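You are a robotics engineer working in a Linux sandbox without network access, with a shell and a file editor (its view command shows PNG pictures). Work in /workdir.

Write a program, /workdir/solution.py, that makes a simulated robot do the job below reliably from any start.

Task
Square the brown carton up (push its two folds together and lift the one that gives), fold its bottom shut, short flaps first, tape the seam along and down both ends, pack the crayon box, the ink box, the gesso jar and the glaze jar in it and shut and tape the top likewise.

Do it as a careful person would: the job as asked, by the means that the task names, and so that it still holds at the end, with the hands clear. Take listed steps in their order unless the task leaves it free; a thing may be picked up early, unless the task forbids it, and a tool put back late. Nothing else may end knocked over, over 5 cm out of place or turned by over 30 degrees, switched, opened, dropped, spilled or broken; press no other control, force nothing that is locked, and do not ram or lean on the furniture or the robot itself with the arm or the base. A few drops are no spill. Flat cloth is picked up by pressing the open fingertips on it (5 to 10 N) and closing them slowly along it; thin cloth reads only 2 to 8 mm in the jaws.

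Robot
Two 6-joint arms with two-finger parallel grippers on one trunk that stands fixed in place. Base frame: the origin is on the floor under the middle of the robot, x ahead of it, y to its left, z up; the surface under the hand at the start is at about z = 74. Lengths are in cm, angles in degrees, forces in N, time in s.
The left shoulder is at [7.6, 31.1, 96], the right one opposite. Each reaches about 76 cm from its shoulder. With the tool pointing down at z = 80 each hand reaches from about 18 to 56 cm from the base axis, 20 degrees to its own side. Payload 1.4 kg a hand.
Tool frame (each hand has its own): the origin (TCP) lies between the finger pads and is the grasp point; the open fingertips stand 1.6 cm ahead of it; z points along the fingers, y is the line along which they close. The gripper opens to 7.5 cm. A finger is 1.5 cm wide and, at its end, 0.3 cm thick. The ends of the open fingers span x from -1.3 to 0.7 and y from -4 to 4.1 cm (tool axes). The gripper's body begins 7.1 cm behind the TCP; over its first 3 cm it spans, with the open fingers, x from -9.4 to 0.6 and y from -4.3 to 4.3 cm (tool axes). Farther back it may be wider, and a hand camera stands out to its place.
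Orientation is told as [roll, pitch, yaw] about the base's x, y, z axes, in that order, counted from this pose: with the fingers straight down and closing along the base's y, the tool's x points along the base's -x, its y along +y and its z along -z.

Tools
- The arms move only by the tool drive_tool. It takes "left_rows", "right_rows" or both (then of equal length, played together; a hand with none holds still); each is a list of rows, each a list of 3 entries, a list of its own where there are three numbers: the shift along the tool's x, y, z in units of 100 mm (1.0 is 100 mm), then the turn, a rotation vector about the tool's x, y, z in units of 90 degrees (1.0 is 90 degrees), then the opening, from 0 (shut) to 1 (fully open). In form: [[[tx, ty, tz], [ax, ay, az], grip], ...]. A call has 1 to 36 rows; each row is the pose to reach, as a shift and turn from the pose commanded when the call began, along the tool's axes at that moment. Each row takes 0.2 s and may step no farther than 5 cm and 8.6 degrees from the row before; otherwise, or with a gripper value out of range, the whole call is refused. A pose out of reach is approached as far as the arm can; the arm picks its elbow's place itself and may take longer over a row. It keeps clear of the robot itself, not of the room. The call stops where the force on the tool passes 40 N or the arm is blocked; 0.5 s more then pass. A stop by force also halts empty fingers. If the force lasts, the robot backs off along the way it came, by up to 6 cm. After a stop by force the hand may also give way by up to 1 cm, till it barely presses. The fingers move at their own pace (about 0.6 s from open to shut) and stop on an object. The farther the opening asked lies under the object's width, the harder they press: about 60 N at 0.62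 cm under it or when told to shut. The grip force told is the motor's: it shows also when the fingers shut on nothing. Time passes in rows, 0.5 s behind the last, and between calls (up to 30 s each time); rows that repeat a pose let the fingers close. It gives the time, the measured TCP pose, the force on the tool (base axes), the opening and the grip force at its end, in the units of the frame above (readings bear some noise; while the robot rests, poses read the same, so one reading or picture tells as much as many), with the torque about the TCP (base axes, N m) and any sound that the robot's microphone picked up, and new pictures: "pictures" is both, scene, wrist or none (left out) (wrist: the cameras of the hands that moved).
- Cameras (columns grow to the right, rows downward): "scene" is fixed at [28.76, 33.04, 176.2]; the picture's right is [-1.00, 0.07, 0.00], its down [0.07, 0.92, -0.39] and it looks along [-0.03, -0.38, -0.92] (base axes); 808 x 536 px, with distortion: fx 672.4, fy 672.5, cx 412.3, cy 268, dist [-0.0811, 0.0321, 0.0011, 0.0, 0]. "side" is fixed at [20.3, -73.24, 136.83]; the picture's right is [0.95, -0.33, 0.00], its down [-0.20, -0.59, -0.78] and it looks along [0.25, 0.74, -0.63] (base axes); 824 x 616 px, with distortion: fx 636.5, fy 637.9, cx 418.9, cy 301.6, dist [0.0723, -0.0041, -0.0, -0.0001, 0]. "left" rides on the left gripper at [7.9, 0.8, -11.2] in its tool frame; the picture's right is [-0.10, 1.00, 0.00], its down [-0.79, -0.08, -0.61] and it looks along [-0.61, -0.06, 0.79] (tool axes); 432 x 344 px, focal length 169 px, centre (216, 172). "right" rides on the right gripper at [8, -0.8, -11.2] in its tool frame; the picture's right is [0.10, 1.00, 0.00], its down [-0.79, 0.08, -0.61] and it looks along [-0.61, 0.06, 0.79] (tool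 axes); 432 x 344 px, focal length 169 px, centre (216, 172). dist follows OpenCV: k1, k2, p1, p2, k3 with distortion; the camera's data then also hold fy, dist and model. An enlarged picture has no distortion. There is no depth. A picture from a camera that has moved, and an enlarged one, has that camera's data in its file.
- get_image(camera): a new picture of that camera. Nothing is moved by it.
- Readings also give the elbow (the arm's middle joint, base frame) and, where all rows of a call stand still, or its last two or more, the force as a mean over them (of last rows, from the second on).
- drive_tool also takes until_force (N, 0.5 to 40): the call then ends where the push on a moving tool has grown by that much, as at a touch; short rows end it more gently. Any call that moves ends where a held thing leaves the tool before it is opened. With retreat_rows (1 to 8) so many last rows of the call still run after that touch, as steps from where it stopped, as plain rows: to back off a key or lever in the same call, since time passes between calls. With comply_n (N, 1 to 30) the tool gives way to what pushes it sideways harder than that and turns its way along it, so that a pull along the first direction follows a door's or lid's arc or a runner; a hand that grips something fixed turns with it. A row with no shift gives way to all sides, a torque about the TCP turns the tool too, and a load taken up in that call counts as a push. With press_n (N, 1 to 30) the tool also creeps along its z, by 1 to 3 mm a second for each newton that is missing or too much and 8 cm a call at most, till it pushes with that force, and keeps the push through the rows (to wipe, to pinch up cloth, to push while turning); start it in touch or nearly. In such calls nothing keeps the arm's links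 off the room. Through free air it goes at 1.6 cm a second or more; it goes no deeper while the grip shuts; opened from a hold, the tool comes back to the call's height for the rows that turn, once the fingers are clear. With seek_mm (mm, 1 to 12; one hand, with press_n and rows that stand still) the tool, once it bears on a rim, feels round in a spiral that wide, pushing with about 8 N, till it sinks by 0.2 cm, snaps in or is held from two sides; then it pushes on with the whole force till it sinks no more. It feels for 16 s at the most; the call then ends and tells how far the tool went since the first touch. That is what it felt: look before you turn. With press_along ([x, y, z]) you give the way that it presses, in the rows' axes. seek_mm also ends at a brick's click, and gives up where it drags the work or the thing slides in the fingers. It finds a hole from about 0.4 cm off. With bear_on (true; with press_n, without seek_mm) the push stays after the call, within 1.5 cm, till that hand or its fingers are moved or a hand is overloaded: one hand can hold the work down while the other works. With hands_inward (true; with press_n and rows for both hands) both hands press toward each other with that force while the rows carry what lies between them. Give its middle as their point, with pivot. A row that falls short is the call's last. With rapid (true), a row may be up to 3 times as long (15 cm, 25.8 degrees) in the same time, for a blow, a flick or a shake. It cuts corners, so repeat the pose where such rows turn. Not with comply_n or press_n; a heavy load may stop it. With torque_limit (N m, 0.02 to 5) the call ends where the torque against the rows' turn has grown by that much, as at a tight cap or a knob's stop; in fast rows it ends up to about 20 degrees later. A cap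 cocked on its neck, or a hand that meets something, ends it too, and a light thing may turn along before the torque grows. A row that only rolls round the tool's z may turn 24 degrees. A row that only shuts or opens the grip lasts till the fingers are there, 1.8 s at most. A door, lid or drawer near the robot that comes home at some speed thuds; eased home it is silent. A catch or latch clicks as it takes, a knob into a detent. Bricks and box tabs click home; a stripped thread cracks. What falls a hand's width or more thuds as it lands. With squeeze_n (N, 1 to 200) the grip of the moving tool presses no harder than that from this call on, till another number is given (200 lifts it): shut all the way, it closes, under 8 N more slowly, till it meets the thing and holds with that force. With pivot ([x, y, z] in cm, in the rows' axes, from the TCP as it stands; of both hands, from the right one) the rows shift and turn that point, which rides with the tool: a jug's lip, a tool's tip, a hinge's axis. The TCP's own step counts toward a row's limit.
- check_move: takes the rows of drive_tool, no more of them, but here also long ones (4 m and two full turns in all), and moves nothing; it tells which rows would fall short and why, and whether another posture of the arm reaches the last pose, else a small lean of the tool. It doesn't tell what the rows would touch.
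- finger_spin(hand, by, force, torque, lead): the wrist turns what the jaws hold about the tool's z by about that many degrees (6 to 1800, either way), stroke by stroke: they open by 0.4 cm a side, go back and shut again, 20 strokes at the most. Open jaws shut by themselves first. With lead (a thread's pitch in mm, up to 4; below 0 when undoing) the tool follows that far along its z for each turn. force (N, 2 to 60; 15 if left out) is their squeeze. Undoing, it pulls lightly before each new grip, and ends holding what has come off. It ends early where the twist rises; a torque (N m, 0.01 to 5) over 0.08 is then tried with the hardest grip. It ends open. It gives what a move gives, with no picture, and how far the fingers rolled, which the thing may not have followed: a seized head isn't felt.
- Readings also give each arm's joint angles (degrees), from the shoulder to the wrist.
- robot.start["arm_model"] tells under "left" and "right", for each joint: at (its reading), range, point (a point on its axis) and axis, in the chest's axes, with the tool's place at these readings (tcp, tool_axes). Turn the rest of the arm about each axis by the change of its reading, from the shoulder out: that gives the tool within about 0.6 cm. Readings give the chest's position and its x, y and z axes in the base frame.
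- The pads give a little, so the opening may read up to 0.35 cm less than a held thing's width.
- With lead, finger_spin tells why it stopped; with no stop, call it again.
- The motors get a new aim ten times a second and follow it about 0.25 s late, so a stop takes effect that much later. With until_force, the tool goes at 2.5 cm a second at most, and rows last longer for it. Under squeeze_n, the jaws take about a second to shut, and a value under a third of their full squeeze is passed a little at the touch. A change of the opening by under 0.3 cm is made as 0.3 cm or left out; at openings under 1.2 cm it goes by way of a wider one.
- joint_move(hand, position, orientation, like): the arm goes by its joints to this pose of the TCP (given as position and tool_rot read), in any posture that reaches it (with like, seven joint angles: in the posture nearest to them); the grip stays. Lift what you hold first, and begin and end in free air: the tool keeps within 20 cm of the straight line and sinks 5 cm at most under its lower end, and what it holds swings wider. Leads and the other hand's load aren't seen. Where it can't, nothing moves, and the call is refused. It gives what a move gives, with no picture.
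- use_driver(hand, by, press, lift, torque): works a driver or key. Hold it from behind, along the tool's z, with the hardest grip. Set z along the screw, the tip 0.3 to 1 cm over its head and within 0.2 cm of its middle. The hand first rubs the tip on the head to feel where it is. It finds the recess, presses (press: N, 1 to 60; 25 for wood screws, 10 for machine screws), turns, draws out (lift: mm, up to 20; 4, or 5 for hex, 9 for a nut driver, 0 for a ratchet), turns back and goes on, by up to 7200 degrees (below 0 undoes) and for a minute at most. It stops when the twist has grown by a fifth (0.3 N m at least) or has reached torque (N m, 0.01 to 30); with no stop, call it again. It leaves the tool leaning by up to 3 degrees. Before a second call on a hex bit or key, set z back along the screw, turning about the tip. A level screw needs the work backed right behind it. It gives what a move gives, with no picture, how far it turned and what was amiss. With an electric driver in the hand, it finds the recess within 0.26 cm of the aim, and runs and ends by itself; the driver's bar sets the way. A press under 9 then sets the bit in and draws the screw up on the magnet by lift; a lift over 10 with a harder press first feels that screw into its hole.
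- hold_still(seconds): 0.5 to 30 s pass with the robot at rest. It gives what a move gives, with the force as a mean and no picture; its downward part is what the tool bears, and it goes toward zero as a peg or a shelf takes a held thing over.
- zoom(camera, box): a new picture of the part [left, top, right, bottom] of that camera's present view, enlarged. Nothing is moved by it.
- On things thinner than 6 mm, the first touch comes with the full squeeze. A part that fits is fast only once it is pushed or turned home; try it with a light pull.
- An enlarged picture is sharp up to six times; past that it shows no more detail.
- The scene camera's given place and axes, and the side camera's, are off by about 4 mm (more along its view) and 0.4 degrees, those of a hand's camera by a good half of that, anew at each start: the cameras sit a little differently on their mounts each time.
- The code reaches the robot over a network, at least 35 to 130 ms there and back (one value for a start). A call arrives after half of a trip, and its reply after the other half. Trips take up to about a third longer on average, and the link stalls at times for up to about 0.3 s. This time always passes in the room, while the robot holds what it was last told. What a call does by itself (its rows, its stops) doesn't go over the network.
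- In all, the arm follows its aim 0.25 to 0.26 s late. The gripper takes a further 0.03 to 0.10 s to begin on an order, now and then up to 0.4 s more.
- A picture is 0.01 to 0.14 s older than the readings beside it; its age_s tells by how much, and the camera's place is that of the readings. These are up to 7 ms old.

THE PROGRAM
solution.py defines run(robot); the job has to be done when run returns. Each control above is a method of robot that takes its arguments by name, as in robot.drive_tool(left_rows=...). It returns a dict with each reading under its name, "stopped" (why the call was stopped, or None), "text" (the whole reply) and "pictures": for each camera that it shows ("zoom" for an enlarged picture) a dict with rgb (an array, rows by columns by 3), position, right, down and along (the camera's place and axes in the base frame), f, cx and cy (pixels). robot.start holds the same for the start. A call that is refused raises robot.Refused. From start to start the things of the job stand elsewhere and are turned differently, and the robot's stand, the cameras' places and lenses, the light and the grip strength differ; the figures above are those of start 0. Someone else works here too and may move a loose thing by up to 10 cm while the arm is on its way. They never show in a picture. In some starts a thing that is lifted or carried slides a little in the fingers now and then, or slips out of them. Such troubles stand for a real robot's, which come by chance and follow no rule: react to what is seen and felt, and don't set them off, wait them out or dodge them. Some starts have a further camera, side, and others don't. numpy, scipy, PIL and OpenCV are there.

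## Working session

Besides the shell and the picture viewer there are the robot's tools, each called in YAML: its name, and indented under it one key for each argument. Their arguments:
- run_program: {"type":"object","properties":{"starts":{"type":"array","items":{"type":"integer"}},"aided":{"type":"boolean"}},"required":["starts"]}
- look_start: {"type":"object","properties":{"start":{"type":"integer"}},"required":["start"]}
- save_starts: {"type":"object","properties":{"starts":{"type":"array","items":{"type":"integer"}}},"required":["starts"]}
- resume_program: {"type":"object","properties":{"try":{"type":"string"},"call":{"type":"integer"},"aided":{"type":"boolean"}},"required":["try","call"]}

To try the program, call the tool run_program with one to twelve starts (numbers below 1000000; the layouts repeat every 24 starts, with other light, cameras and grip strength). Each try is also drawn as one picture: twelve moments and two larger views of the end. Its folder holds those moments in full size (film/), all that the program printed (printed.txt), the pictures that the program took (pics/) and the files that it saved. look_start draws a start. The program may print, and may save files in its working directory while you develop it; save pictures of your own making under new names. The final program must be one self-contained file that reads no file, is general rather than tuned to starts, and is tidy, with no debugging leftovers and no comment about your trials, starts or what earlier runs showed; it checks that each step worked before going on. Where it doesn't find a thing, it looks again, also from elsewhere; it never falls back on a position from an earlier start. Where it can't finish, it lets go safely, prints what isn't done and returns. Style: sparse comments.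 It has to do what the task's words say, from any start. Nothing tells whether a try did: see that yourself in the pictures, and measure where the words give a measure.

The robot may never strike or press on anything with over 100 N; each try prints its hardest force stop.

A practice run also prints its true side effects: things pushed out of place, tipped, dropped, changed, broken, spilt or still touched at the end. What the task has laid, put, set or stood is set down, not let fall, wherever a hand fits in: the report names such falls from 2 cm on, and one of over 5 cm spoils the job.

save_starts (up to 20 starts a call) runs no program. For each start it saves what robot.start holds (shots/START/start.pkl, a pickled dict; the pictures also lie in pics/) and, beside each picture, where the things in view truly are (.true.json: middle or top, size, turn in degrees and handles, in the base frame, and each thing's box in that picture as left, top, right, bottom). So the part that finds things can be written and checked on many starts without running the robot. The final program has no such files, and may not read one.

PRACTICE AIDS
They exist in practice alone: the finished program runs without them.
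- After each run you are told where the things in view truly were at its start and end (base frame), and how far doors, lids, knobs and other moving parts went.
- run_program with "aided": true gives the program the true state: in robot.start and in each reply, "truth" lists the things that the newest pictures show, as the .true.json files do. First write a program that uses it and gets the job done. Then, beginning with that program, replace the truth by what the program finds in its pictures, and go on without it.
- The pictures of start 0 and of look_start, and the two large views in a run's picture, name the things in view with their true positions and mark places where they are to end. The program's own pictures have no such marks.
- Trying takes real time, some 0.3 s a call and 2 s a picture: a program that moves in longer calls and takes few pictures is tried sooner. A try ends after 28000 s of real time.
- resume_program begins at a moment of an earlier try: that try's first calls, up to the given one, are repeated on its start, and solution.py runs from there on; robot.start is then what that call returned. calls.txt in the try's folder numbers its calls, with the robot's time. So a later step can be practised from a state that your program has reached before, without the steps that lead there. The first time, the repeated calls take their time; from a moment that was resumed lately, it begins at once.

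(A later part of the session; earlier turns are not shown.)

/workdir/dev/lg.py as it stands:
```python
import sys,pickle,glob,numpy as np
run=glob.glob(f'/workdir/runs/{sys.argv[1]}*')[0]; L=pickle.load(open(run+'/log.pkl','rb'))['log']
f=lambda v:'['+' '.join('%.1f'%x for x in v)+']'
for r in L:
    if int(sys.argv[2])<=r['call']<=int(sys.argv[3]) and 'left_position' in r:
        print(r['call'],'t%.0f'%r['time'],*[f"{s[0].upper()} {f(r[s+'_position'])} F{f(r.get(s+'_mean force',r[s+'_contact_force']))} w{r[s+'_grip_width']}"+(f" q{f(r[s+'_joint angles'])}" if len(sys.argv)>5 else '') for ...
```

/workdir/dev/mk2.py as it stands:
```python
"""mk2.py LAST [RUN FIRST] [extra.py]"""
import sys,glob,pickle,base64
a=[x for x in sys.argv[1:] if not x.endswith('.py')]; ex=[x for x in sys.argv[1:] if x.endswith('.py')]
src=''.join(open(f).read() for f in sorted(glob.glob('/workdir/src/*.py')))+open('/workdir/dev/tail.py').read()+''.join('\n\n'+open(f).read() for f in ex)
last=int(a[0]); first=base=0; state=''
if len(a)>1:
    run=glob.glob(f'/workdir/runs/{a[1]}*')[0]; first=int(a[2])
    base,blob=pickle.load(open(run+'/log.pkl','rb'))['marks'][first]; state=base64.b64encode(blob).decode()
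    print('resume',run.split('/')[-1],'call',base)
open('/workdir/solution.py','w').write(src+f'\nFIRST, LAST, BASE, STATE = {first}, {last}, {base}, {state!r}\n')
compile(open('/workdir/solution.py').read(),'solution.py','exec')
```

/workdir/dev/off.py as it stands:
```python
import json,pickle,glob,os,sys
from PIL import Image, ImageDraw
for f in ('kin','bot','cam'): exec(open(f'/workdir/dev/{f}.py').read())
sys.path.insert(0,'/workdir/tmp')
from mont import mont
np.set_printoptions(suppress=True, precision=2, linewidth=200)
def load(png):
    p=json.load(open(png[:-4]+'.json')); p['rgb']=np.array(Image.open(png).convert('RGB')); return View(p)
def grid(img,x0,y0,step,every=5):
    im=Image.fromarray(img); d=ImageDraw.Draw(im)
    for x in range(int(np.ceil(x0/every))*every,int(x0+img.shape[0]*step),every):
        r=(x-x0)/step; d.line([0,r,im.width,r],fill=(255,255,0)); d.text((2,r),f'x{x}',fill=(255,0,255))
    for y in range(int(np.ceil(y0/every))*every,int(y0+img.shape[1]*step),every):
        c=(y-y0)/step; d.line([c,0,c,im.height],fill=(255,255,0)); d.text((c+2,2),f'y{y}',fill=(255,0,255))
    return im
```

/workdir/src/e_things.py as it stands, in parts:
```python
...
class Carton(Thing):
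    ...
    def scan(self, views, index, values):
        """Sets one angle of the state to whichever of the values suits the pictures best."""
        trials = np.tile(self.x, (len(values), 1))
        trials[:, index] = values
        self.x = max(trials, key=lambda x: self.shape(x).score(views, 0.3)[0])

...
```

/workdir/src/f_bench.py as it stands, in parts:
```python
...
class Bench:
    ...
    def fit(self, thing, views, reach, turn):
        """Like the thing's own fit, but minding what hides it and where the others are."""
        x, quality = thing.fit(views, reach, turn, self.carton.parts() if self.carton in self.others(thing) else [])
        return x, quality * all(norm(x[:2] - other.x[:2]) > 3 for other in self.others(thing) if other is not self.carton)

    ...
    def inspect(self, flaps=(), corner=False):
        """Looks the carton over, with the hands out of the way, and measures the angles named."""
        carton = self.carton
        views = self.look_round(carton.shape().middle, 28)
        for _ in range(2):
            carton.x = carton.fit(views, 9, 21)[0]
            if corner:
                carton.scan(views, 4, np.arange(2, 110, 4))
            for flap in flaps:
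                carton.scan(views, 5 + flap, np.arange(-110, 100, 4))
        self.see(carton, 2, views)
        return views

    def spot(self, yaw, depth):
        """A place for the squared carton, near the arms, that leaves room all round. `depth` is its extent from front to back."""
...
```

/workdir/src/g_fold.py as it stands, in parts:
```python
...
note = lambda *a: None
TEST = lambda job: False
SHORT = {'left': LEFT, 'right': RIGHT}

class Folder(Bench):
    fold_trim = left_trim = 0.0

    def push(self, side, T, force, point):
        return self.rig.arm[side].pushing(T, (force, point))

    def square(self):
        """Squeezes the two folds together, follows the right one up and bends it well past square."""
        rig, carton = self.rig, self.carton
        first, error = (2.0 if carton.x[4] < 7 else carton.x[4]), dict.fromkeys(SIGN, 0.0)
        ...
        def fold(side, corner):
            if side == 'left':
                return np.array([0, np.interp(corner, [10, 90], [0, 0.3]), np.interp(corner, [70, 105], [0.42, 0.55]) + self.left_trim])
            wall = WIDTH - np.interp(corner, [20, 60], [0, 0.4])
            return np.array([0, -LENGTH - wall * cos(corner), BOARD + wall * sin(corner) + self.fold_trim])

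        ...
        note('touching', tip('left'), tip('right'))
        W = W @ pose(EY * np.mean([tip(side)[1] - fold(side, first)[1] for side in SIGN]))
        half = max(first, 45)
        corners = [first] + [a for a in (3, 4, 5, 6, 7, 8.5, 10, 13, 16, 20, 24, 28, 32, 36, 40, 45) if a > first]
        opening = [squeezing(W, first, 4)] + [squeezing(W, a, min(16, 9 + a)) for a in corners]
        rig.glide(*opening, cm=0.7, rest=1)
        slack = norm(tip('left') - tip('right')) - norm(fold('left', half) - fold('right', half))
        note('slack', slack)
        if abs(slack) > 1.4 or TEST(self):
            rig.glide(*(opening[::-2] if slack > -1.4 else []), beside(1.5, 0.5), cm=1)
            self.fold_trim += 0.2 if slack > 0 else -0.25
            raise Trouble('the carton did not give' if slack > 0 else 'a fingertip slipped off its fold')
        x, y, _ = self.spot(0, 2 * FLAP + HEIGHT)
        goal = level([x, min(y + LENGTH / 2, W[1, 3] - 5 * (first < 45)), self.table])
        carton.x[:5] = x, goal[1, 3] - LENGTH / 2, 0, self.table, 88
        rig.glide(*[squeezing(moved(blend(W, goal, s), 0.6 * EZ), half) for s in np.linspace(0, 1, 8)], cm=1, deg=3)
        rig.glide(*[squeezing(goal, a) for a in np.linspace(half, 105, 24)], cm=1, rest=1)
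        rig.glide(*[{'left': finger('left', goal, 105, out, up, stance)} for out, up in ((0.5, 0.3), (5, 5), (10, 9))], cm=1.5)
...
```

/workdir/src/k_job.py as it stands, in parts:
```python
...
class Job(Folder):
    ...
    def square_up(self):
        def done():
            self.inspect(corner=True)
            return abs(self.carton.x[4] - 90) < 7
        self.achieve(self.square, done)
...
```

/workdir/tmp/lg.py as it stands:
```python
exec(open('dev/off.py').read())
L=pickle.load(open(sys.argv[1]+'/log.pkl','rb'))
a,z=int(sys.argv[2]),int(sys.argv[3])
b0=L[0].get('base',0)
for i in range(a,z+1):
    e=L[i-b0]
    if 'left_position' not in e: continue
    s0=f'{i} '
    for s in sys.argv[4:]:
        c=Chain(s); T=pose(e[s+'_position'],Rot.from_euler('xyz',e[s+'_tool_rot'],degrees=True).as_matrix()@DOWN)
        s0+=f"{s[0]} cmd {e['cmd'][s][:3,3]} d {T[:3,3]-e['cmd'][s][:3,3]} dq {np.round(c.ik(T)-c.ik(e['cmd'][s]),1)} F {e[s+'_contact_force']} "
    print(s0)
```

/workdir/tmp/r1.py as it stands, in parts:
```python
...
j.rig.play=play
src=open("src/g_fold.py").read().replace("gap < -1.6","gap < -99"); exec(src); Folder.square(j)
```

View /workdir/start0/pics/000_scene.png

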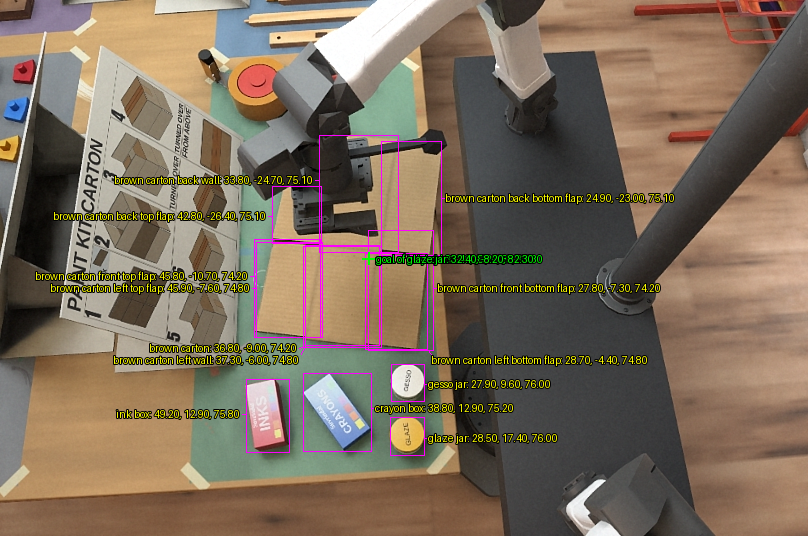

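```bash
cd /workdir && python3 - <<'E'
import re
p='src/g_fold.py'; s=open(p).read()
s=s.replace("fold_trim = left_trim = 0.0","fold_trim = 0.3")
s=s.replace(" + self.left_trim","")
s=s.replace("TEST = lambda job: False\n","")
s=s.replace("if abs(slack) > 1.4 or TEST(self):","if not -4.5 < slack < 1.4:")
s=s.replace("if slack > -1.4 else []","if slack > 0 else []")
open(p,'w').write(s)
p='src/k_job.py'; s=open(p).read()
s=s.replace("abs(self.carton.x[4] - 90) < 7","abs(self.carton.x[4] - 90) < 11")
open(p,'w').write(s)
p='src/f_bench.py'; s=open(p).read()
s=s.replace("""        for _ in range(2):
            carton.x = carton.fit(views, 9, 21)[0]
            if corner:
                carton.scan(views, 4, np.arange(2, 110, 4))
""","""        if corner:
            fits = []
            for carton.x[4] in (90, 70, 45, 20, 2):
                fits.append(carton.fit(views, 12, 21))
            carton.x = max(fits, key=lambda entry: entry[1])[0]
        for _ in range(2):
            carton.x = carton.fit(views, 9, 21)[0]
""")
open(p,'w').write(s)
E
python3 dev/mk2.py 5
```

```text
(no output)
```

run_program:
  starts: [24,25,26,28]
  aided: true

```text
start 24: the program ran to its end; ended at 265 s after 110 calls; force stops 0; side effects: none; picture: runs/047_start24/film.png
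truly, at the start (base frame, cm): brown carton middle [36.8, -9.0, 74.2], turned -101.0 degrees; crayon box middle [38.8, 12.9, 75.2], turned -56.0 degrees; brown carton inside top [32.4, -8.2, 82.3], turned -101.0 degrees; ink box middle [49.2, 12.9, 75.8], turned -81.0 degrees; gesso jar middle [27.9, 9.6, 76.0], turned -103.0 degrees; glaze jar middle [28.5, 17.4, 76.0], turned -85.0 degrees; brown carton front bottom flap middle [27.8, -7.3, 74.2], turned to 0.0 degrees (shut 90.0, open 0.0); brown carton left bottom flap middle [28.7, -4.4, 74.8], turned to 0.0 degrees (shut 90.0, open 0.0); brown carton left wall middle [37.3, -6.0, 74.8], turned to 2.0 degrees (shut 90.0, open 0.0); brown carton back bottom flap middle [24.9, -23.0, 75.1], turned to 0.0 degrees (shut 90.0, open 0.0); brown carton back wall middle [33.8, -24.7, 75.1], turned to 178.0 degrees (shut 90.0, open 0.0); brown carton left top flap middle [45.9, -7.6, 74.8], turned to 0.0 degrees (shut 90.0, open 0.0); brown carton front top flap middle [45.8, -10.7, 74.2], turned to 0.0 degrees (shut 90.0, open 0.0); brown carton back top flap middle [42.8, -26.4, 75.1], turned to 0.0 degrees (shut 90.0, open 0.0); leaflet middle [64.1, -16.5, 87.3], turned -90.0 degrees; red tape gun middle [47.3, -46.8, 76.9], turned -4.0 degrees
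truly, at the end (base frame, cm): brown carton middle [34.6, -11.6, 87.1], turned -87.0 degrees; crayon box middle [38.8, 12.9, 75.2], turned -56.0 degrees; brown carton inside top [42.8, -11.1, 91.6], turned -87.0 degrees; ink box middle [49.2, 12.9, 75.8], turned -81.0 degrees; gesso jar middle [27.9, 9.6, 76.0], turned -103.0 degrees; glaze jar middle [28.5, 17.4, 76.0], turned -85.0 degrees; brown carton front bottom flap middle [34.5, -11.6, 96.3], turned to -1.4 degrees (shut 90.0, open 0.0); brown carton left bottom flap middle [42.2, -4.0, 93.7], turned to 63.3 degrees (shut 90.0, open 0.0); brown carton right bottom flap middle [43.3, -18.9, 93.5], turned to 66.3 degrees (shut 90.0, open 0.0); brown carton left wall middle [42.2, -0.3, 87.1], turned to 87.4 degrees (shut 90.0, open 0.0); brown carton right wall middle [43.4, -22.7, 87.1], turned to 87.4 degrees (shut 90.0, open 0.0); brown carton front top flap middle [34.6, -11.6, 78.0], turned to 0.3 degrees (shut 90.0, open 0.0); brown carton left top flap middle [42.2, -0.3, 78.4], turned to 0.0 degrees (shut 90.0, open 0.0); brown carton right top flap middle [43.4, -22.7, 78.4], turned to -0.0 degrees (shut 90.0, open 0.0); brown carton back bottom flap middle [51.1, -11.4, 96.3], turned to -1.5 degrees (shut 90.0, open 0.0); brown carton back wall middle [51.0, -11.4, 87.1], turned to 92.6 degrees (shut 90.0, open 0.0)
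truly, parts that move: brown carton front bottom flap turns from 90 (shut) to 0 (open) degrees: 0 at the start, -2.9 to 0 on the way, -1.4 at the end; brown carton left bottom flap turns from 90 (shut) to 0 (open) degrees: 0 at the start, 0 to 115.2 on the way, 63.3 at the end; brown carton left wall turns from 90 (shut) to 0 (open) degrees: 2 at the start, 2 to 135 on the way, 87.4 at the end; brown carton back bottom flap turns from 90 (shut) to 0 (open) degrees: 0 at the start, -1.5 to 0 on the way, -1.5 at the end; brown carton back wall turns from 90 (shut) to 0 (open) degrees: 178 at the start, 45 to 178 on the way, 92.6 at the end; brown carton left top flap turns from 90 (shut) to 0 (open) degrees: 0 at the start, 0 to 0 on the way, 0 at the end; brown carton front top flap turns from 90 (shut) to 0 (open) degrees: 0 at the start, 0 to 1.5 on the way, 0.3 at the end; brown carton back top flap turns from 90 (shut) to 0 (open) degrees: 0 at the start, 0 to 1.1 on the way, 1.1 at the end
FAILED 3 Trouble('a move was cut short: out of reach')

start 25: the program ran to its end; ended at 470 s after 190 calls; force stops 0; side effects: none; picture: runs/047_start25/film.png
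truly, at the start (base frame, cm): brown carton middle [42.5, -8.3, 74.2], turned -82.0 degrees; crayon box middle [46.6, 11.0, 75.2], turned -83.0 degrees; brown carton inside top [38.1, -9.0, 82.3], turned -82.0 degrees; ink box middle [57.9, 9.6, 75.8], turned -174.0 degrees; gesso jar middle [37.0, 8.4, 76.0], turned -86.0 degrees; glaze jar middle [38.2, 18.5, 76.0], turned 20.0 degrees; brown carton left bottom flap middle [33.4, -6.6, 74.8], turned to 0.0 degrees (shut 90.0, open 0.0); brown carton front bottom flap middle [33.5, -9.6, 74.2], turned to 0.0 degrees (shut 90.0, open 0.0); brown carton left wall middle [42.1, -5.4, 74.8], turned to 2.0 degrees (shut 90.0, open 0.0); brown carton back bottom flap middle [35.7, -25.4, 75.1], turned to 0.0 degrees (shut 90.0, open 0.0); brown carton back wall middle [44.8, -24.2, 75.1], turned to 178.0 degrees (shut 90.0, open 0.0); brown carton right bottom flap middle [36.5, -28.4, 74.5], turned to -0.0 degrees (shut 90.0, open 0.0); brown carton left top flap middle [50.7, -4.1, 74.8], turned to 0.0 degrees (shut 90.0, open 0.0); brown carton front top flap middle [51.6, -7.0, 74.2], turned to 0.0 degrees (shut 90.0, open 0.0); brown carton right wall middle [45.2, -27.2, 74.5], turned to 2.0 degrees (shut 90.0, open 0.0); brown carton back top flap middle [53.8, -22.9, 75.1], turned to 0.0 degrees (shut 90.0, open 0.0)
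truly, at the end (base frame, cm): brown carton middle [36.2, -15.0, 87.1], turned -89.0 degrees; crayon box middle [46.6, 11.0, 75.2], turned -83.0 degrees; brown carton inside top [44.4, -14.9, 91.6], turned -89.0 degrees; ink box middle [57.9, 9.6, 75.8], turned -174.0 degrees; gesso jar middle [37.0, 8.4, 76.0], turned -86.0 degrees; glaze jar middle [38.2, 18.5, 76.0], turned 20.0 degrees; brown carton left wall middle [44.3, -3.9, 87.1], turned to 88.5 degrees (shut 90.0, open 0.0); brown carton front bottom flap middle [38.8, -15.0, 95.4], turned to 39.0 degrees (shut 90.0, open 0.0); brown carton left bottom flap middle [44.2, -8.0, 92.0], turned to 87.8 degrees (shut 90.0, open 0.0); brown carton right bottom flap middle [44.6, -22.2, 92.2], turned to 84.4 degrees (shut 90.0, open 0.0); brown carton right wall middle [44.6, -26.3, 87.1], turned to 88.5 degrees (shut 90.0, open 0.0); brown carton left top flap middle [44.3, -3.9, 78.4], turned to -0.0 degrees (shut 90.0, open 0.0); brown carton right top flap middle [44.6, -26.3, 78.4], turned to -0.0 degrees (shut 90.0, open 0.0); brown carton front top flap middle [36.2, -15.0, 78.0], turned to 0.0 degrees (shut 90.0, open 0.0); brown carton back bottom flap middle [52.7, -15.2, 96.3], turned to -1.4 degrees (shut 90.0, open 0.0); brown carton back wall middle [52.6, -15.2, 87.1], turned to 91.5 degrees (shut 90.0, open 0.0)
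truly, parts that move: brown carton left bottom flap turns from 90 (shut) to 0 (open) degrees: 0 at the start, 0 to 116.8 on the way, 87.8 at the end; brown carton front bottom flap turns from 90 (shut) to 0 (open) degrees: 0 at the start, -1.8 to 74.7 on the way, 39 at the end; brown carton left wall turns from 90 (shut) to 0 (open) degrees: 2 at the start, 2 to 135 on the way, 88.5 at the end; brown carton back bottom flap turns from 90 (shut) to 0 (open) degrees: 0 at the start, -1.5 to 0 on the way, -1.4 at the end; brown carton back wall turns from 90 (shut) to 0 (open) degrees: 178 at the start, 45 to 178 on the way, 91.5 at the end; brown carton right bottom flap turns from 90 (shut) to 0 (open) degrees: -0 at the start, -0 to 121.6 on the way, 84.4 at the end; brown carton left top flap turns from 90 (shut) to 0 (open) degrees: 0 at the start, 0 to 0 on the way, -0 at the end; brown carton front top flap turns from 90 (shut) to 0 (open) degrees: 0 at the start, -0.2 to 2.1 on the way, 0 at the end
FAILED 4 Trouble('it did not work in several tries')

start 26: the program ran to its end; ended at 375 s after 150 calls; force stops 0; side effects: none; picture: runs/047_start26/film.png
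truly, at the start (base frame, cm): crayon box middle [56.3, 12.7, 75.2], turned -86.0 degrees; brown carton inside top [40.6, -12.4, 82.3], turned -80.0 degrees; ink box middle [65.9, 11.0, 75.8], turned -129.0 degrees; gesso jar middle [47.1, 7.7, 76.0], turned -53.0 degrees; glaze jar middle [40.6, 17.0, 76.0], turned 91.0 degrees; brown carton left bottom flap middle [35.8, -10.2, 74.8], turned to 0.0 degrees (shut 90.0, open 0.0); brown carton front bottom flap middle [36.0, -13.2, 74.2], turned to 0.0 degrees (shut 90.0, open 0.0); brown carton left wall middle [44.4, -8.6, 74.8], turned to 2.0 degrees (shut 90.0, open 0.0); brown carton back bottom flap middle [38.9, -29.0, 75.1], turned to 0.0 degrees (shut 90.0, open 0.0); brown carton back wall middle [47.8, -27.3, 75.1], turned to 178.0 degrees (shut 90.0, open 0.0); brown carton right bottom flap middle [39.8, -31.8, 74.5], turned to -0.0 degrees (shut 90.0, open 0.0); brown carton left top flap middle [53.0, -7.0, 74.8], turned to 0.0 degrees (shut 90.0, open 0.0); brown carton right wall middle [48.4, -30.3, 74.5], turned to 2.0 degrees (shut 90.0, open 0.0); brown carton front top flap middle [53.9, -9.9, 74.2], turned to 0.0 degrees (shut 90.0, open 0.0); brown carton back top flap middle [56.8, -25.6, 75.1], turned to 0.0 degrees (shut 90.0, open 0.0); brown carton right top flap middle [57.0, -28.7, 74.5], turned to -0.0 degrees (shut 90.0, open 0.0)
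truly, at the end (base frame, cm): brown carton middle [42.7, -19.8, 87.1], turned -45.0 degrees; crayon box middle [56.3, 12.7, 75.2], turned -86.0 degrees; brown carton inside top [48.6, -14.1, 91.6], turned -45.0 degrees; ink box middle [65.9, 11.0, 75.8], turned -129.0 degrees; gesso jar middle [47.1, 7.7, 76.0], turned -53.0 degrees; glaze jar middle [40.6, 17.0, 76.0], turned 91.0 degrees; brown carton left wall middle [40.8, -6.1, 87.1], turned to 89.4 degrees (shut 90.0, open 0.0); brown carton front bottom flap middle [44.4, -18.1, 95.5], turned to 35.8 degrees (shut 90.0, open 0.0); brown carton left bottom flap middle [43.6, -9.1, 92.1], turned to 86.4 degrees (shut 90.0, open 0.0); brown carton back bottom flap middle [52.6, -10.3, 95.3], turned to 41.6 degrees (shut 90.0, open 0.0); brown carton left top flap middle [40.8, -6.1, 78.4], turned to 0.0 degrees (shut 90.0, open 0.0); brown carton front top flap middle [42.8, -19.8, 78.0], turned to 0.1 degrees (shut 90.0, open 0.0); brown carton back wall middle [54.5, -8.4, 87.1], turned to 90.6 degrees (shut 90.0, open 0.0); brown carton right bottom flap middle [53.6, -19.1, 92.0], turned to 86.9 degrees (shut 90.0, open 0.0); brown carton right wall middle [56.5, -22.0, 87.1], turned to 89.4 degrees (shut 90.0, open 0.0); brown carton back top flap middle [54.4, -8.4, 78.0], turned to 0.7 degrees (shut 90.0, open 0.0)
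truly, parts that move: brown carton left bottom flap turns from 90 (shut) to 0 (open) degrees: 0 at the start, 0 to 114.3 on the way, 86.4 at the end; brown carton front bottom flap turns from 90 (shut) to 0 (open) degrees: 0 at the start, -2.5 to 74 on the way, 35.8 at the end; brown carton left wall turns from 90 (shut) to 0 (open) degrees: 2 at the start, 2 to 135 on the way, 89.4 at the end; brown carton back bottom flap turns from 90 (shut) to 0 (open) degrees: 0 at the start, -1.5 to 77.6 on the way, 41.6 at the end; brown carton back wall turns from 90 (shut) to 0 (open) degrees: 178 at the start, 45 to 178 on the way, 90.6 at the end; brown carton right bottom flap turns from 90 (shut) to 0 (open) degrees: -0 at the start, -0 to 123.5 on the way, 86.9 at the end; brown carton left top flap turns from 90 (shut) to 0 (open) degrees: 0 at the start, 0 to 0 on the way, 0 at the end; brown carton right wall turns from 90 (shut) to 0 (open) degrees: 2 at the start, 2 to 135 on the way, 89.4 at the end
ok 150 375 561

start 28: the program ran to its end; ended at 341 s after 138 calls; force stops 0; side effects: none; picture: runs/047_start28/film.png
truly, at the start (base frame, cm): brown carton middle [51.3, -4.3, 74.2], turned -87.0 degrees; crayon box middle [54.2, 19.1, 75.2], turned -78.0 degrees; brown carton inside top [46.9, -4.6, 82.3], turned -87.0 degrees; ink box middle [70.0, 18.2, 75.8], turned -54.0 degrees; gesso jar middle [43.4, 14.7, 76.0], turned 145.0 degrees; glaze jar middle [42.1, 23.8, 76.0], turned -56.0 degrees; brown carton front bottom flap middle [42.2, -4.8, 74.2], turned to 0.0 degrees (shut 90.0, open 0.0); brown carton left bottom flap middle [42.4, -1.8, 74.8], turned to 0.0 degrees (shut 90.0, open 0.0); brown carton back bottom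 flap middle [43.1, -20.8, 75.1], turned to 0.0 degrees (shut 90.0, open 0.0); brown carton left wall middle [51.2, -1.3, 74.8], turned to 2.0 degrees (shut 90.0, open 0.0); brown carton back wall middle [52.2, -20.3, 75.1], turned to 178.0 degrees (shut 90.0, open 0.0); brown carton left top flap middle [59.9, -0.8, 74.8], turned to 0.0 degrees (shut 90.0, open 0.0); brown carton front top flap middle [60.5, -3.8, 74.2], turned to 0.0 degrees (shut 90.0, open 0.0); brown carton back top flap middle [61.3, -19.8, 75.1], turned to 0.0 degrees (shut 90.0, open 0.0)
truly, at the end (base frame, cm): brown carton middle [48.9, -15.2, 87.1], turned -25.0 degrees; crayon box middle [54.2, 19.1, 75.2], turned -78.0 degrees; brown carton inside top [52.4, -7.8, 91.6], turned -25.0 degrees; ink box middle [70.0, 18.2, 75.8], turned -54.0 degrees; gesso jar middle [43.4, 14.7, 76.0], turned 145.0 degrees; glaze jar middle [42.1, 23.8, 76.0], turned -56.0 degrees; brown carton left bottom flap middle [45.4, -5.6, 95.9], turned to 1.4 degrees (shut 90.0, open 0.0); brown carton front bottom flap middle [49.0, -15.1, 96.3], turned to 1.4 degrees (shut 90.0, open 0.0); brown carton left wall middle [45.4, -5.5, 87.1], turned to 61.3 degrees (shut 90.0, open 0.0); brown carton back bottom flap middle [62.0, -5.3, 96.3], turned to -1.1 degrees (shut 90.0, open 0.0); brown carton left top flap middle [45.4, -5.5, 78.4], turned to 0.0 degrees (shut 90.0, open 0.0); brown carton front top flap middle [48.9, -15.2, 78.0], turned to -0.3 degrees (shut 90.0, open 0.0); brown carton back wall middle [62.0, -5.4, 87.1], turned to 118.7 degrees (shut 90.0, open 0.0); brown carton right bottom flap middle [65.5, -15.0, 95.9], turned to 0.8 degrees (shut 90.0, open 0.0); brown carton back top flap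 middle [61.9, -5.4, 78.0], turned to 1.1 degrees (shut 90.0, open 0.0); brown carton right wall middle [65.6, -15.1, 87.1], turned to 61.3 degrees (shut 90.0, open 0.0)
truly, parts that move: brown carton front bottom flap turns from 90 (shut) to 0 (open) degrees: 0 at the start, 0 to 2.7 on the way, 1.4 at the end; brown carton left bottom flap turns from 90 (shut) to 0 (open) degrees: 0 at the start, -0.3 to 1.4 on the way, 1.4 at the end; brown carton back bottom flap turns from 90 (shut) to 0 (open) degrees: 0 at the start, -1.2 to 0 on the way, -1.1 at the end; brown carton left wall turns from 90 (shut) to 0 (open) degrees: 2 at the start, 2 to 135 on the way, 61.3 at the end; brown carton back wall turns from 90 (shut) to 0 (open) degrees: 178 at the start, 45 to 178 on the way, 118.7 at the end; brown carton left top flap turns from 90 (shut) to 0 (open) degrees: 0 at the start, 0 to 0 on the way, 0 at the end; brown carton front top flap turns from 90 (shut) to 0 (open) degrees: 0 at the start, -0.3 to 1.3 on the way, -0.3 at the end; brown carton back top flap turns from 90 (shut) to 0 (open) degrees: 0 at the start, 0 to 1.1 on the way, 1.1 at the end
FAILED 3 Trouble('it did not work in several tries')
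```

```bash
cd /workdir && for s in 24 28; do echo == $s; grep -v '^ \|   \. ' runs/047_start$s/notes.txt | cut -c1-250; done; echo == 25;  grep -v '^ \|   \. ' runs/047_start25/notes.txt | cut -c1-250 | tail -22
```

```text
== 24
#0 t0 == 0 find the things
#50 t79 table 73.80 front 23.00 leaflet [ 53.65 -16.58   0.    73.8 ] ('cart', [34.3, -16.9, -10.5]) ('tape', [50.1, -46.2, -4.0]) ('cray', [37.8, 12.9, 123.5]) ('ink ', [48.2, 12.9, 99.0]) ('gess', [27.0, 9.4, 0.0]) ('glaz', [27.6, 17.3, 0.0])
#50 t79 == 1 square the carton up
#55 t106   see carton [ 34.35 -16.95 -10.5   73.8    1.6    0.     0.     0.     0.  ] q 0.58 3 true [ 35.3  -16.85  74.65] axis [-0.98  0.18  0.  ] age 0 corner 2.00 yaw -101.00 tilt 0 {}
#76 t154   poor fit carton [ 35.9  -20.39   0.6   73.8   43.4    0.     0.     0.     0.  ] 0.17
#76 t154   poor fit carton [ 28.7  -21.89   0.15  73.8   20.     0.     0.     0.     0.  ] 0.14
#76 t154   poor fit carton [33.05 -6.39  0.6  73.8  -0.    0.    0.    0.    0.  ] 0.20
#76 t154   see carton [ 35.85 -17.19   0.    73.8   92.4    0.     0.     0.     0.  ] q 0.45 3 true [ 36.75 -15.8   82.3 ] axis [-1.    0.01  0.  ] age 0 corner 81.80 yaw -90.00 tilt 0 {}
#76 t154 == 2 turn its bottom up
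#81 t191   see carton [ 35.8  -17.29  -0.3   73.8   92.4    0.     0.     0.     0.  ] q 0.45 3 true [ 36.75 -15.8   82.3 ] axis [-1.    0.01  0.  ] age 0 corner 81.80 yaw -90.00 tilt 0 {}
#91 t214   see carton [ 40.95 -11.7    0.45  73.8   97.6    0.     0.     0.     0.  ] q 0.46 3 true [ 41.65 -11.6   87.1 ] axis [0. 0. 1.] age 0 corner 81.90 yaw -90.00 tilt 90 {}
#91 t214 == 3 fold the short bottom flaps
#96 t227   see carton [ 41.05 -11.7    0.45  73.8   97.8    0.     0.     0.     0.  ] q 0.48 3 true [ 41.65 -11.6   87.1 ] axis [0. 0. 1.] age 0 corner 81.90 yaw -90.00 tilt 90 {}
#103 t248   poor fit carton [ 42.1  -11.75   4.95  73.8   91.4    0.    70.     0.    94.  ] 0.30
#103 t248   poor fit carton [ 42.1  -11.75   4.95  73.8   91.4    0.    66.     0.    94.  ] 0.30
#108 t259   poor fit carton [ 42.15 -11.75   4.95  73.8   91.4    0.    66.     0.    94.  ] 0.29
#110 t265 ne 980, in see
<run_path>.Trouble: a move was cut short: out of reach

== 28
#0 t0 == 0 find the things
#50 t78 table 73.70 front 38.00 leaflet [ 69.   -11.94  -0.3   73.7 ] ('cart', [51.5, -12.6, 3.3]) ('tape', [67.4, -40.8, -3.2]) ('cray', [53.8, 18.7, 103.0]) ('ink ', [69.4, 17.6, 126.0]) ('gess', [43.2, 14.4, 0.0]) ('glaz', [41.8, 23.5, 0.0])
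#50 t78 == 1 square the carton up
#55 t106   see carton [ 51.15 -12.65   2.7   73.7    1.4    0.     0.     0.     0.  ] q 0.53 3 true [ 51.8  -12.3   74.65] axis [-1.   -0.05  0.  ] age 0 corner 2.00 yaw -87.00 tilt 0 {}
#64 t131 PRINT Trying again: the carton did not give.
#73 t140   poor fit carton [50.65 -7.45  2.7  73.7  94.8   0.    0.    0.    0.  ] 0.09
#73 t140   poor fit carton [ 51.15 -13.9    3.3   73.7   60.2    0.     0.     0.     0.  ] 0.20
#73 t140   poor fit carton [ 50.95 -11.05   2.85  73.7   39.8    0.     0.     0.     0.  ] 0.27
#73 t140   see carton [ 50.9  -12.65   2.4   73.7    2.6    0.     0.     0.     0.  ] q 0.67 3 true [ 51.45 -12.4   74.65] axis [-1.   -0.05  0.  ] age 3 corner 2.00 yaw -87.00 tilt 0 {}
#78 t175   see carton [ 50.85 -12.7    2.25  73.7    1.6    0.     0.     0.     0.  ] q 0.55 3 true [ 51.45 -12.4   74.65] axis [-1.   -0.05  0.  ] age 0 corner 2.00 yaw -87.00 tilt 0 {}
#96 t222   poor fit carton [ 47.6 -18.3  -3.   73.7  44.    0.    0.    0.    0. ] 0.18
#96 t222   poor fit carton [47.4  -6.3  -0.15 73.7  17.6   0.    0.    0.    0.  ] 0.15
#96 t222   poor fit carton [47.5 -5.5 -1.2 73.7  3.6  0.   0.   0.   0. ] 0.17
#96 t222   see carton [ 47.8  -13.7    0.45  73.7   82.     0.     0.     0.     0.  ] q 0.56 3 true [ 48.25 -13.4   82.3 ] axis [-1.   -0.02  0.  ] age 0 corner 81.50 yaw -89.00 tilt 0 {}
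#96 t222 == 2 turn its bottom up
#101 t258   see carton [ 47.8  -13.7    0.45  73.7   82.     0.     0.     0.     0.  ] q 0.51 3 true [ 48.25 -13.4   82.3 ] axis [-1.   -0.02  0.  ] age 0 corner 81.50 yaw -89.00 tilt 0 {}
#111 t280   poor fit carton [ 44.7  -10.55  11.7   73.7   98.8    0.     0.     0.     0.  ] 0.27
#111 t280   poor fit carton [ 44.7  -11.25  11.7   73.7  104.     0.     0.     0.     0.  ] 0.28
#111 t280   poor fit carton [ 44.7 -11.3  11.7  73.7 104.4   0.    0.    0.    0. ] 0.28
#116 t290   see carton [ 45.2 -11.3  16.5  73.7 117.    0.    0.    0.    0. ] q 0.41 3 true [ 45.6  -10.95  87.1 ] axis [0. 0. 1.] age 0 corner 63.10 yaw -72.00 tilt 90 {}
#116 t290 == 3 fold the short bottom flaps
#121 t297   see carton [ 45.2  -11.3   16.95  73.7  117.4    0.     0.     0.     0.  ] q 0.40 3 true [ 45.6  -10.95  87.1 ] axis [0. 0. 1.] age 0 corner 63.10 yaw -72.00 tilt 90 {}
#128 t318   poor fit carton [ 51.7  -9.1  45.3  73.7 116.8   0.   70.    0.   70. ] 0.12
#128 t318   see carton [ 54.9  -10.65  64.65  73.7  117.6    0.    -2.     0.     2.  ] q 0.46 3 true [ 55.5 -10.3  87.1] axis [0. 0. 1.] age 1 corner 61.30 yaw -25.00 tilt 90 {}
#128 t318 PRINT Trying again: there is no room or reach to fold the short flaps.
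#133 t329   see carton [ 55.   -10.6   64.35  73.7  117.2    0.    -2.     0.     2.  ] q 0.44 3 true [ 55.5 -10.3  87.1] axis [0. 0. 1.] age 2 corner 61.30 yaw -25.00 tilt 90 {}
#133 t329 PRINT Trying again: there is no room or reach to fold the short flaps.
#138 t341   see carton [ 54.95 -10.6   64.5   73.7  117.4    0.    -2.     0.     2.  ] q 0.43 3 true [ 55.5 -10.3  87.1] axis [0. 0. 1.] age 2 corner 61.30 yaw -25.00 tilt 90 {}
#138 t341 Traceback (most recent call last):
<run_path>.Trouble: it did not work in several tries

== 25
#101 t232   poor fit carton [42.9  -5.86 -3.15 73.9   4.6   0.    0.    0.    0.  ] 0.19
#101 t232   see carton [ 42.9  -13.36  -1.5   73.9   90.8    0.     0.     0.     0.  ] q 0.52 3 true [ 43.3 -13.2  82.4] axis [-1.    0.02  0.  ] age 0 corner 88.00 yaw -91.00 tilt 0 {}
#101 t232 == 2 turn its bottom up
#106 t268   see carton [ 42.9  -13.31  -1.5   73.9   90.8    0.     0.     0.     0.  ] q 0.49 3 true [ 43.3 -13.2  82.4] axis [-1.    0.02  0.  ] age 0 corner 88.00 yaw -91.00 tilt 0 {}
#116 t290   see carton [ 43.2 -12.    0.6  73.9  94.    0.    0.    0.    0. ] q 0.54 3 true [ 43.4 -11.9  87.1] axis [0. 0. 1.] age 0 corner 85.60 yaw -90.00 tilt 90 {}
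#116 t290 == 3 fold the short bottom flaps
#121 t302   see carton [ 43.2 -11.7   0.6  73.9  94.    0.    0.    0.    0. ] q 0.52 3 true [ 43.4 -11.9  87.1] axis [0. 0. 1.] age 0 corner 85.60 yaw -90.00 tilt 90 {}
#128 t322   see carton [ 43.35 -11.55  -0.6   73.9   91.8    0.     2.     0.    66.  ] q 0.56 3 true [ 43.75 -11.7   87.1 ] axis [0. 0. 1.] age 0 corner 87.70 yaw -90.00 tilt 90 {'left bottom': 64, 'right bottom': 66}
#133 t336   see carton [ 43.5  -11.55  -0.45  73.9   92.2    0.     2.     0.    66.  ] q 0.44 3 true [ 43.75 -11.7   87.1 ] axis [0. 0. 1.] age 0 corner 87.70 yaw -90.00 tilt 90 {'left bottom': 64, 'right bottom': 66}
#140 t354   see carton [ 43.4  -11.55  -0.3   73.9   92.4    0.    90.     0.    66.  ] q 0.54 3 true [ 43.75 -11.7   87.1 ] axis [0. 0. 1.] age 0 corner 87.70 yaw -90.00 tilt 90 {'left bottom': 66, 'right bottom': 70}
#140 t354 == 4 fold the near bottom flap
#145 t370   see carton [ 43.1  -11.55  -2.55  73.9   91.6    0.    90.     0.    66.  ] q 0.38 3 true [ 43.75 -11.7   87.1 ] axis [0. 0. 1.] age 0 corner 87.70 yaw -90.00 tilt 90 {'left bottom': 66, 'right bottom': 70}
#160 t404   see carton [ 43.5 -11.7  -1.2  73.9  92.8  -2.   90.   14.   66. ] q 0.47 3 true [ 43.9  -11.85  87.1 ] axis [0. 0. 1.] age 0 corner 88.50 yaw -92.00 tilt 90 {'left bottom': 87, 'front bottom': 39, 'right bottom': 84}
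#165 t420   see carton [ 43.65 -11.7   -2.25  73.9   91.8   -2.    90.    14.    66.  ] q 0.42 3 true [ 43.9  -11.85  87.1 ] axis [0. 0. 1.] age 0 corner 88.50 yaw -92.00 tilt 90 {'left bottom': 87, 'front bottom': 39, 'right bottom': 84}
#167 t427 PRINT Trying again: the fingers missed the flap.
#176 t438   see carton [ 43.65 -13.4   -1.05  73.9   89.    -2.    90.    14.    66.  ] q 0.45 3 true [ 44.2 -13.4  87.1] axis [0. 0. 1.] age 0 corner 88.50 yaw -91.00 tilt 90 {'left bottom': 87, 'front bottom': 39, 'right bottom': 84}
#181 t454   see carton [ 43.65 -13.45  -1.05  73.9   89.2   -2.    90.    14.    66.  ] q 0.40 3 true [ 44.2 -13.4  87.1] axis [0. 0. 1.] age 0 corner 88.50 yaw -91.00 tilt 90 {'left bottom': 87, 'front bottom': 39, 'right bottom': 84}
#183 t462 PRINT Trying again: the fingers missed the flap.
#190 t470   see carton [ 44.05 -15.15   0.15  73.9   89.2   -2.    90.    14.    66.  ] q 0.45 3 true [ 44.45 -15.1   87.1 ] axis [0. 0. 1.] age 0 corner 88.50 yaw -89.00 tilt 90 {'left bottom': 87, 'front bottom': 39, 'right bottom': 84}
#190 t470 Traceback (most recent call last):
<run_path>.Trouble: it did not work in several tries
```

View /workdir/runs/047_start28/film.png

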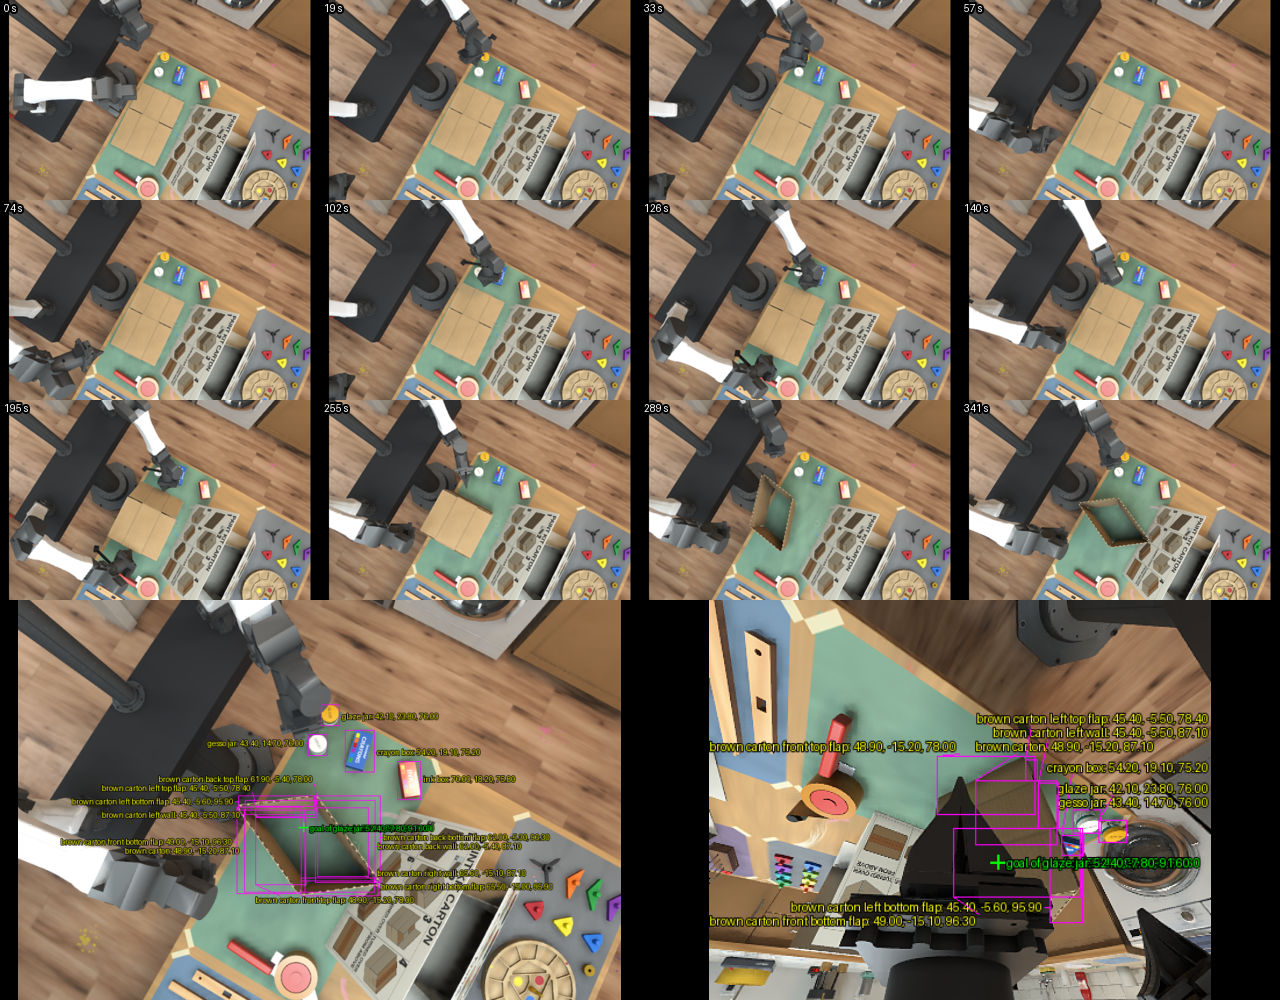

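```bash
cd /workdir && python3 dev/lg.py 047_start28 96 110; python3 dev/lg.py 047_start25 101 112;  grep '   \. ' runs/047_start2[4568]/notes.txt | grep -v 'touch ' | cut -c10-200
```

```text
97 t255 L [44.1 3.1 87.2] F[-0.9 -0.1 0.2] w0.0 R [29.7 -29.6 94.4] F[0.9 0.2 0.3] w0.0  
98 t258 L [44.1 3.1 87.2] F[0.8 0.4 0.7] w0.0 R [43.3 -30.3 89.1] F[-0.6 0.8 0.0] w0.0  
102 t262 L [44.0 1.7 82.0] F[-0.5 -0.1 0.9] w0.0 R [43.5 -28.8 84.3] F[0.0 -0.1 0.8] w0.0  
103 t265 L [44.0 -1.1 82.4] F[0.1 5.3 0.2] w0.0 R [43.0 -25.8 84.2] F[0.0 -6.2 -1.1] w0.0  
104 t272 L [49.0 0.8 92.9] F[1.2 4.0 1.1] w0.0 R [49.0 -23.8 93.1] F[-1.4 -4.6 -0.9] w0.0  
105 t274 L [49.1 0.9 92.1] F[-1.2 -0.1 -0.7] w0.0 R [48.8 -24.0 92.2] F[2.0 -0.2 0.6] w0.0  
106 t275 L [49.2 3.8 91.9] F[-1.8 -0.1 -0.6] w0.0 R [49.0 -27.2 92.2] F[-1.7 1.3 0.1] w0.0  
107 t277 L [37.4 12.3 98.5] F[1.7 0.3 0.3] w0.0 R [49.0 -27.2 92.2] F[-1.2 1.0 0.1] w0.0  
108 t280 L [37.4 12.3 98.5] F[0.9 0.3 0.2] w0.0 R [29.4 -29.5 99.1] F[0.5 -0.7 0.4] w0.0  
102 t265 L [39.0 3.2 88.4] F[1.0 -0.6 0.2] w0.0 R [25.3 -30.9 94.2] F[0.3 -0.3 0.4] w0.0  
103 t268 L [39.0 3.2 88.4] F[0.7 -0.9 0.2] w0.0 R [38.1 -29.5 88.3] F[-1.0 1.4 1.6] w0.0  
107 t273 L [38.8 1.8 83.4] F[-0.4 0.4 1.0] w0.0 R [38.2 -28.0 83.5] F[-0.1 -0.6 1.5] w0.0  
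108 t275 L [38.7 -1.1 83.8] F[-0.1 7.3 -0.3] w0.0 R [38.0 -25.3 83.4] F[0.0 -7.9 0.2] w0.0  
109 t282 L [44.2 0.3 93.3] F[-2.2 7.4 -1.2] w0.0 R [44.3 -24.1 93.4] F[1.1 -6.5 0.9] w0.0  
110 t284 L [44.1 0.5 92.6] F[0.5 -0.4 0.6] w0.0 R [44.2 -24.4 92.4] F[-2.5 0.9 -1.1] w0.0  
111 t285 L [44.1 3.4 92.4] F[2.1 -0.2 -0.4] w0.0 R [44.2 -27.2 92.4] F[-1.3 0.2 -0.5] w0.0  
112 t288 L [34.1 11.9 99.1] F[0.1 0.2 0.6] w0.0 R [44.2 -27.2 92.5] F[-1.0 -0.2 0.6] w0.0  
start24/notes.txt:#64 t121    . settled [2.01 0.6  0.38] [  2.04 -38.59   1.22] {'left': array([ 0.03, -0.07,  0.02]), 'right': array([-0.06, -0.01,  0.05])}
start24/notes.txt:#65 t122    . touching [ 2.14 -0.36  0.51] [  2.13 -37.86   0.96]
start24/notes.txt:#66 t129    . slack -0.43
start25/notes.txt:#65 t122    . settled [2.05 0.58 0.5 ] [  1.98 -38.62   1.25] {'left': array([-0.05, -0.08,  0.  ]), 'right': array([ 0.03, -0.02,  0.04])}
start25/notes.txt:#66 t123    . touching [ 1.96 -0.31  0.52] [  2.11 -37.83   1.03]
start25/notes.txt:#67 t130    . slack -0.29
start25/notes.txt:#89 t204    . settled [0.03 0.87 0.42] [ -0.03 -26.13  15.79] {'left': array([-0.05,  0.01, -0.23]), 'right': array([ 0.12,  0.05, -0.03])}
start25/notes.txt:#90 t205    . touching [-0.01 -0.49  0.27] [  0.03 -24.84  15.65]
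start25/notes.txt:#91 t207    . slack -2.33
start26/notes.txt:#63 t122    . settled [-0.1   0.65  0.37] [  0.02 -38.57   1.22] {'left': array([-0.01,  0.09, -0.16]), 'right': array([-0.12,  0.03,  0.24])}
start26/notes.txt:#64 t124    . touching [-0.01 -0.22  0.28] [  0.21 -37.79   1.23]
start26/notes.txt:#65 t131    . slack -0.14
start28/notes.txt:#61 t118    . settled [-0.03  0.58  0.44] [  0.04 -38.54   1.24] {'left': array([ 0.02, -0.05, -0.13]), 'right': array([-0.05,  0.02, -0.06])}
start28/notes.txt:#62 t119    . touching [ 0.02 -0.32  0.32] [ -0.01 -37.72   0.77]
start28/notes.txt:#63 t126    . slack 2.20
start28/notes.txt:#84 t187    . settled [0.02 0.63 0.48] [ -0.05 -38.56   1.39] {'left': array([ 0.05,  0.02, -0.05]), 'right': array([-0.05,  0.05, -0.16])}
start28/notes.txt:#85 t189    . touching [ 0.06 -0.28  0.28] [  0.09 -37.66   1.03]
start28/notes.txt:#86 t195    . slack -0.53
```

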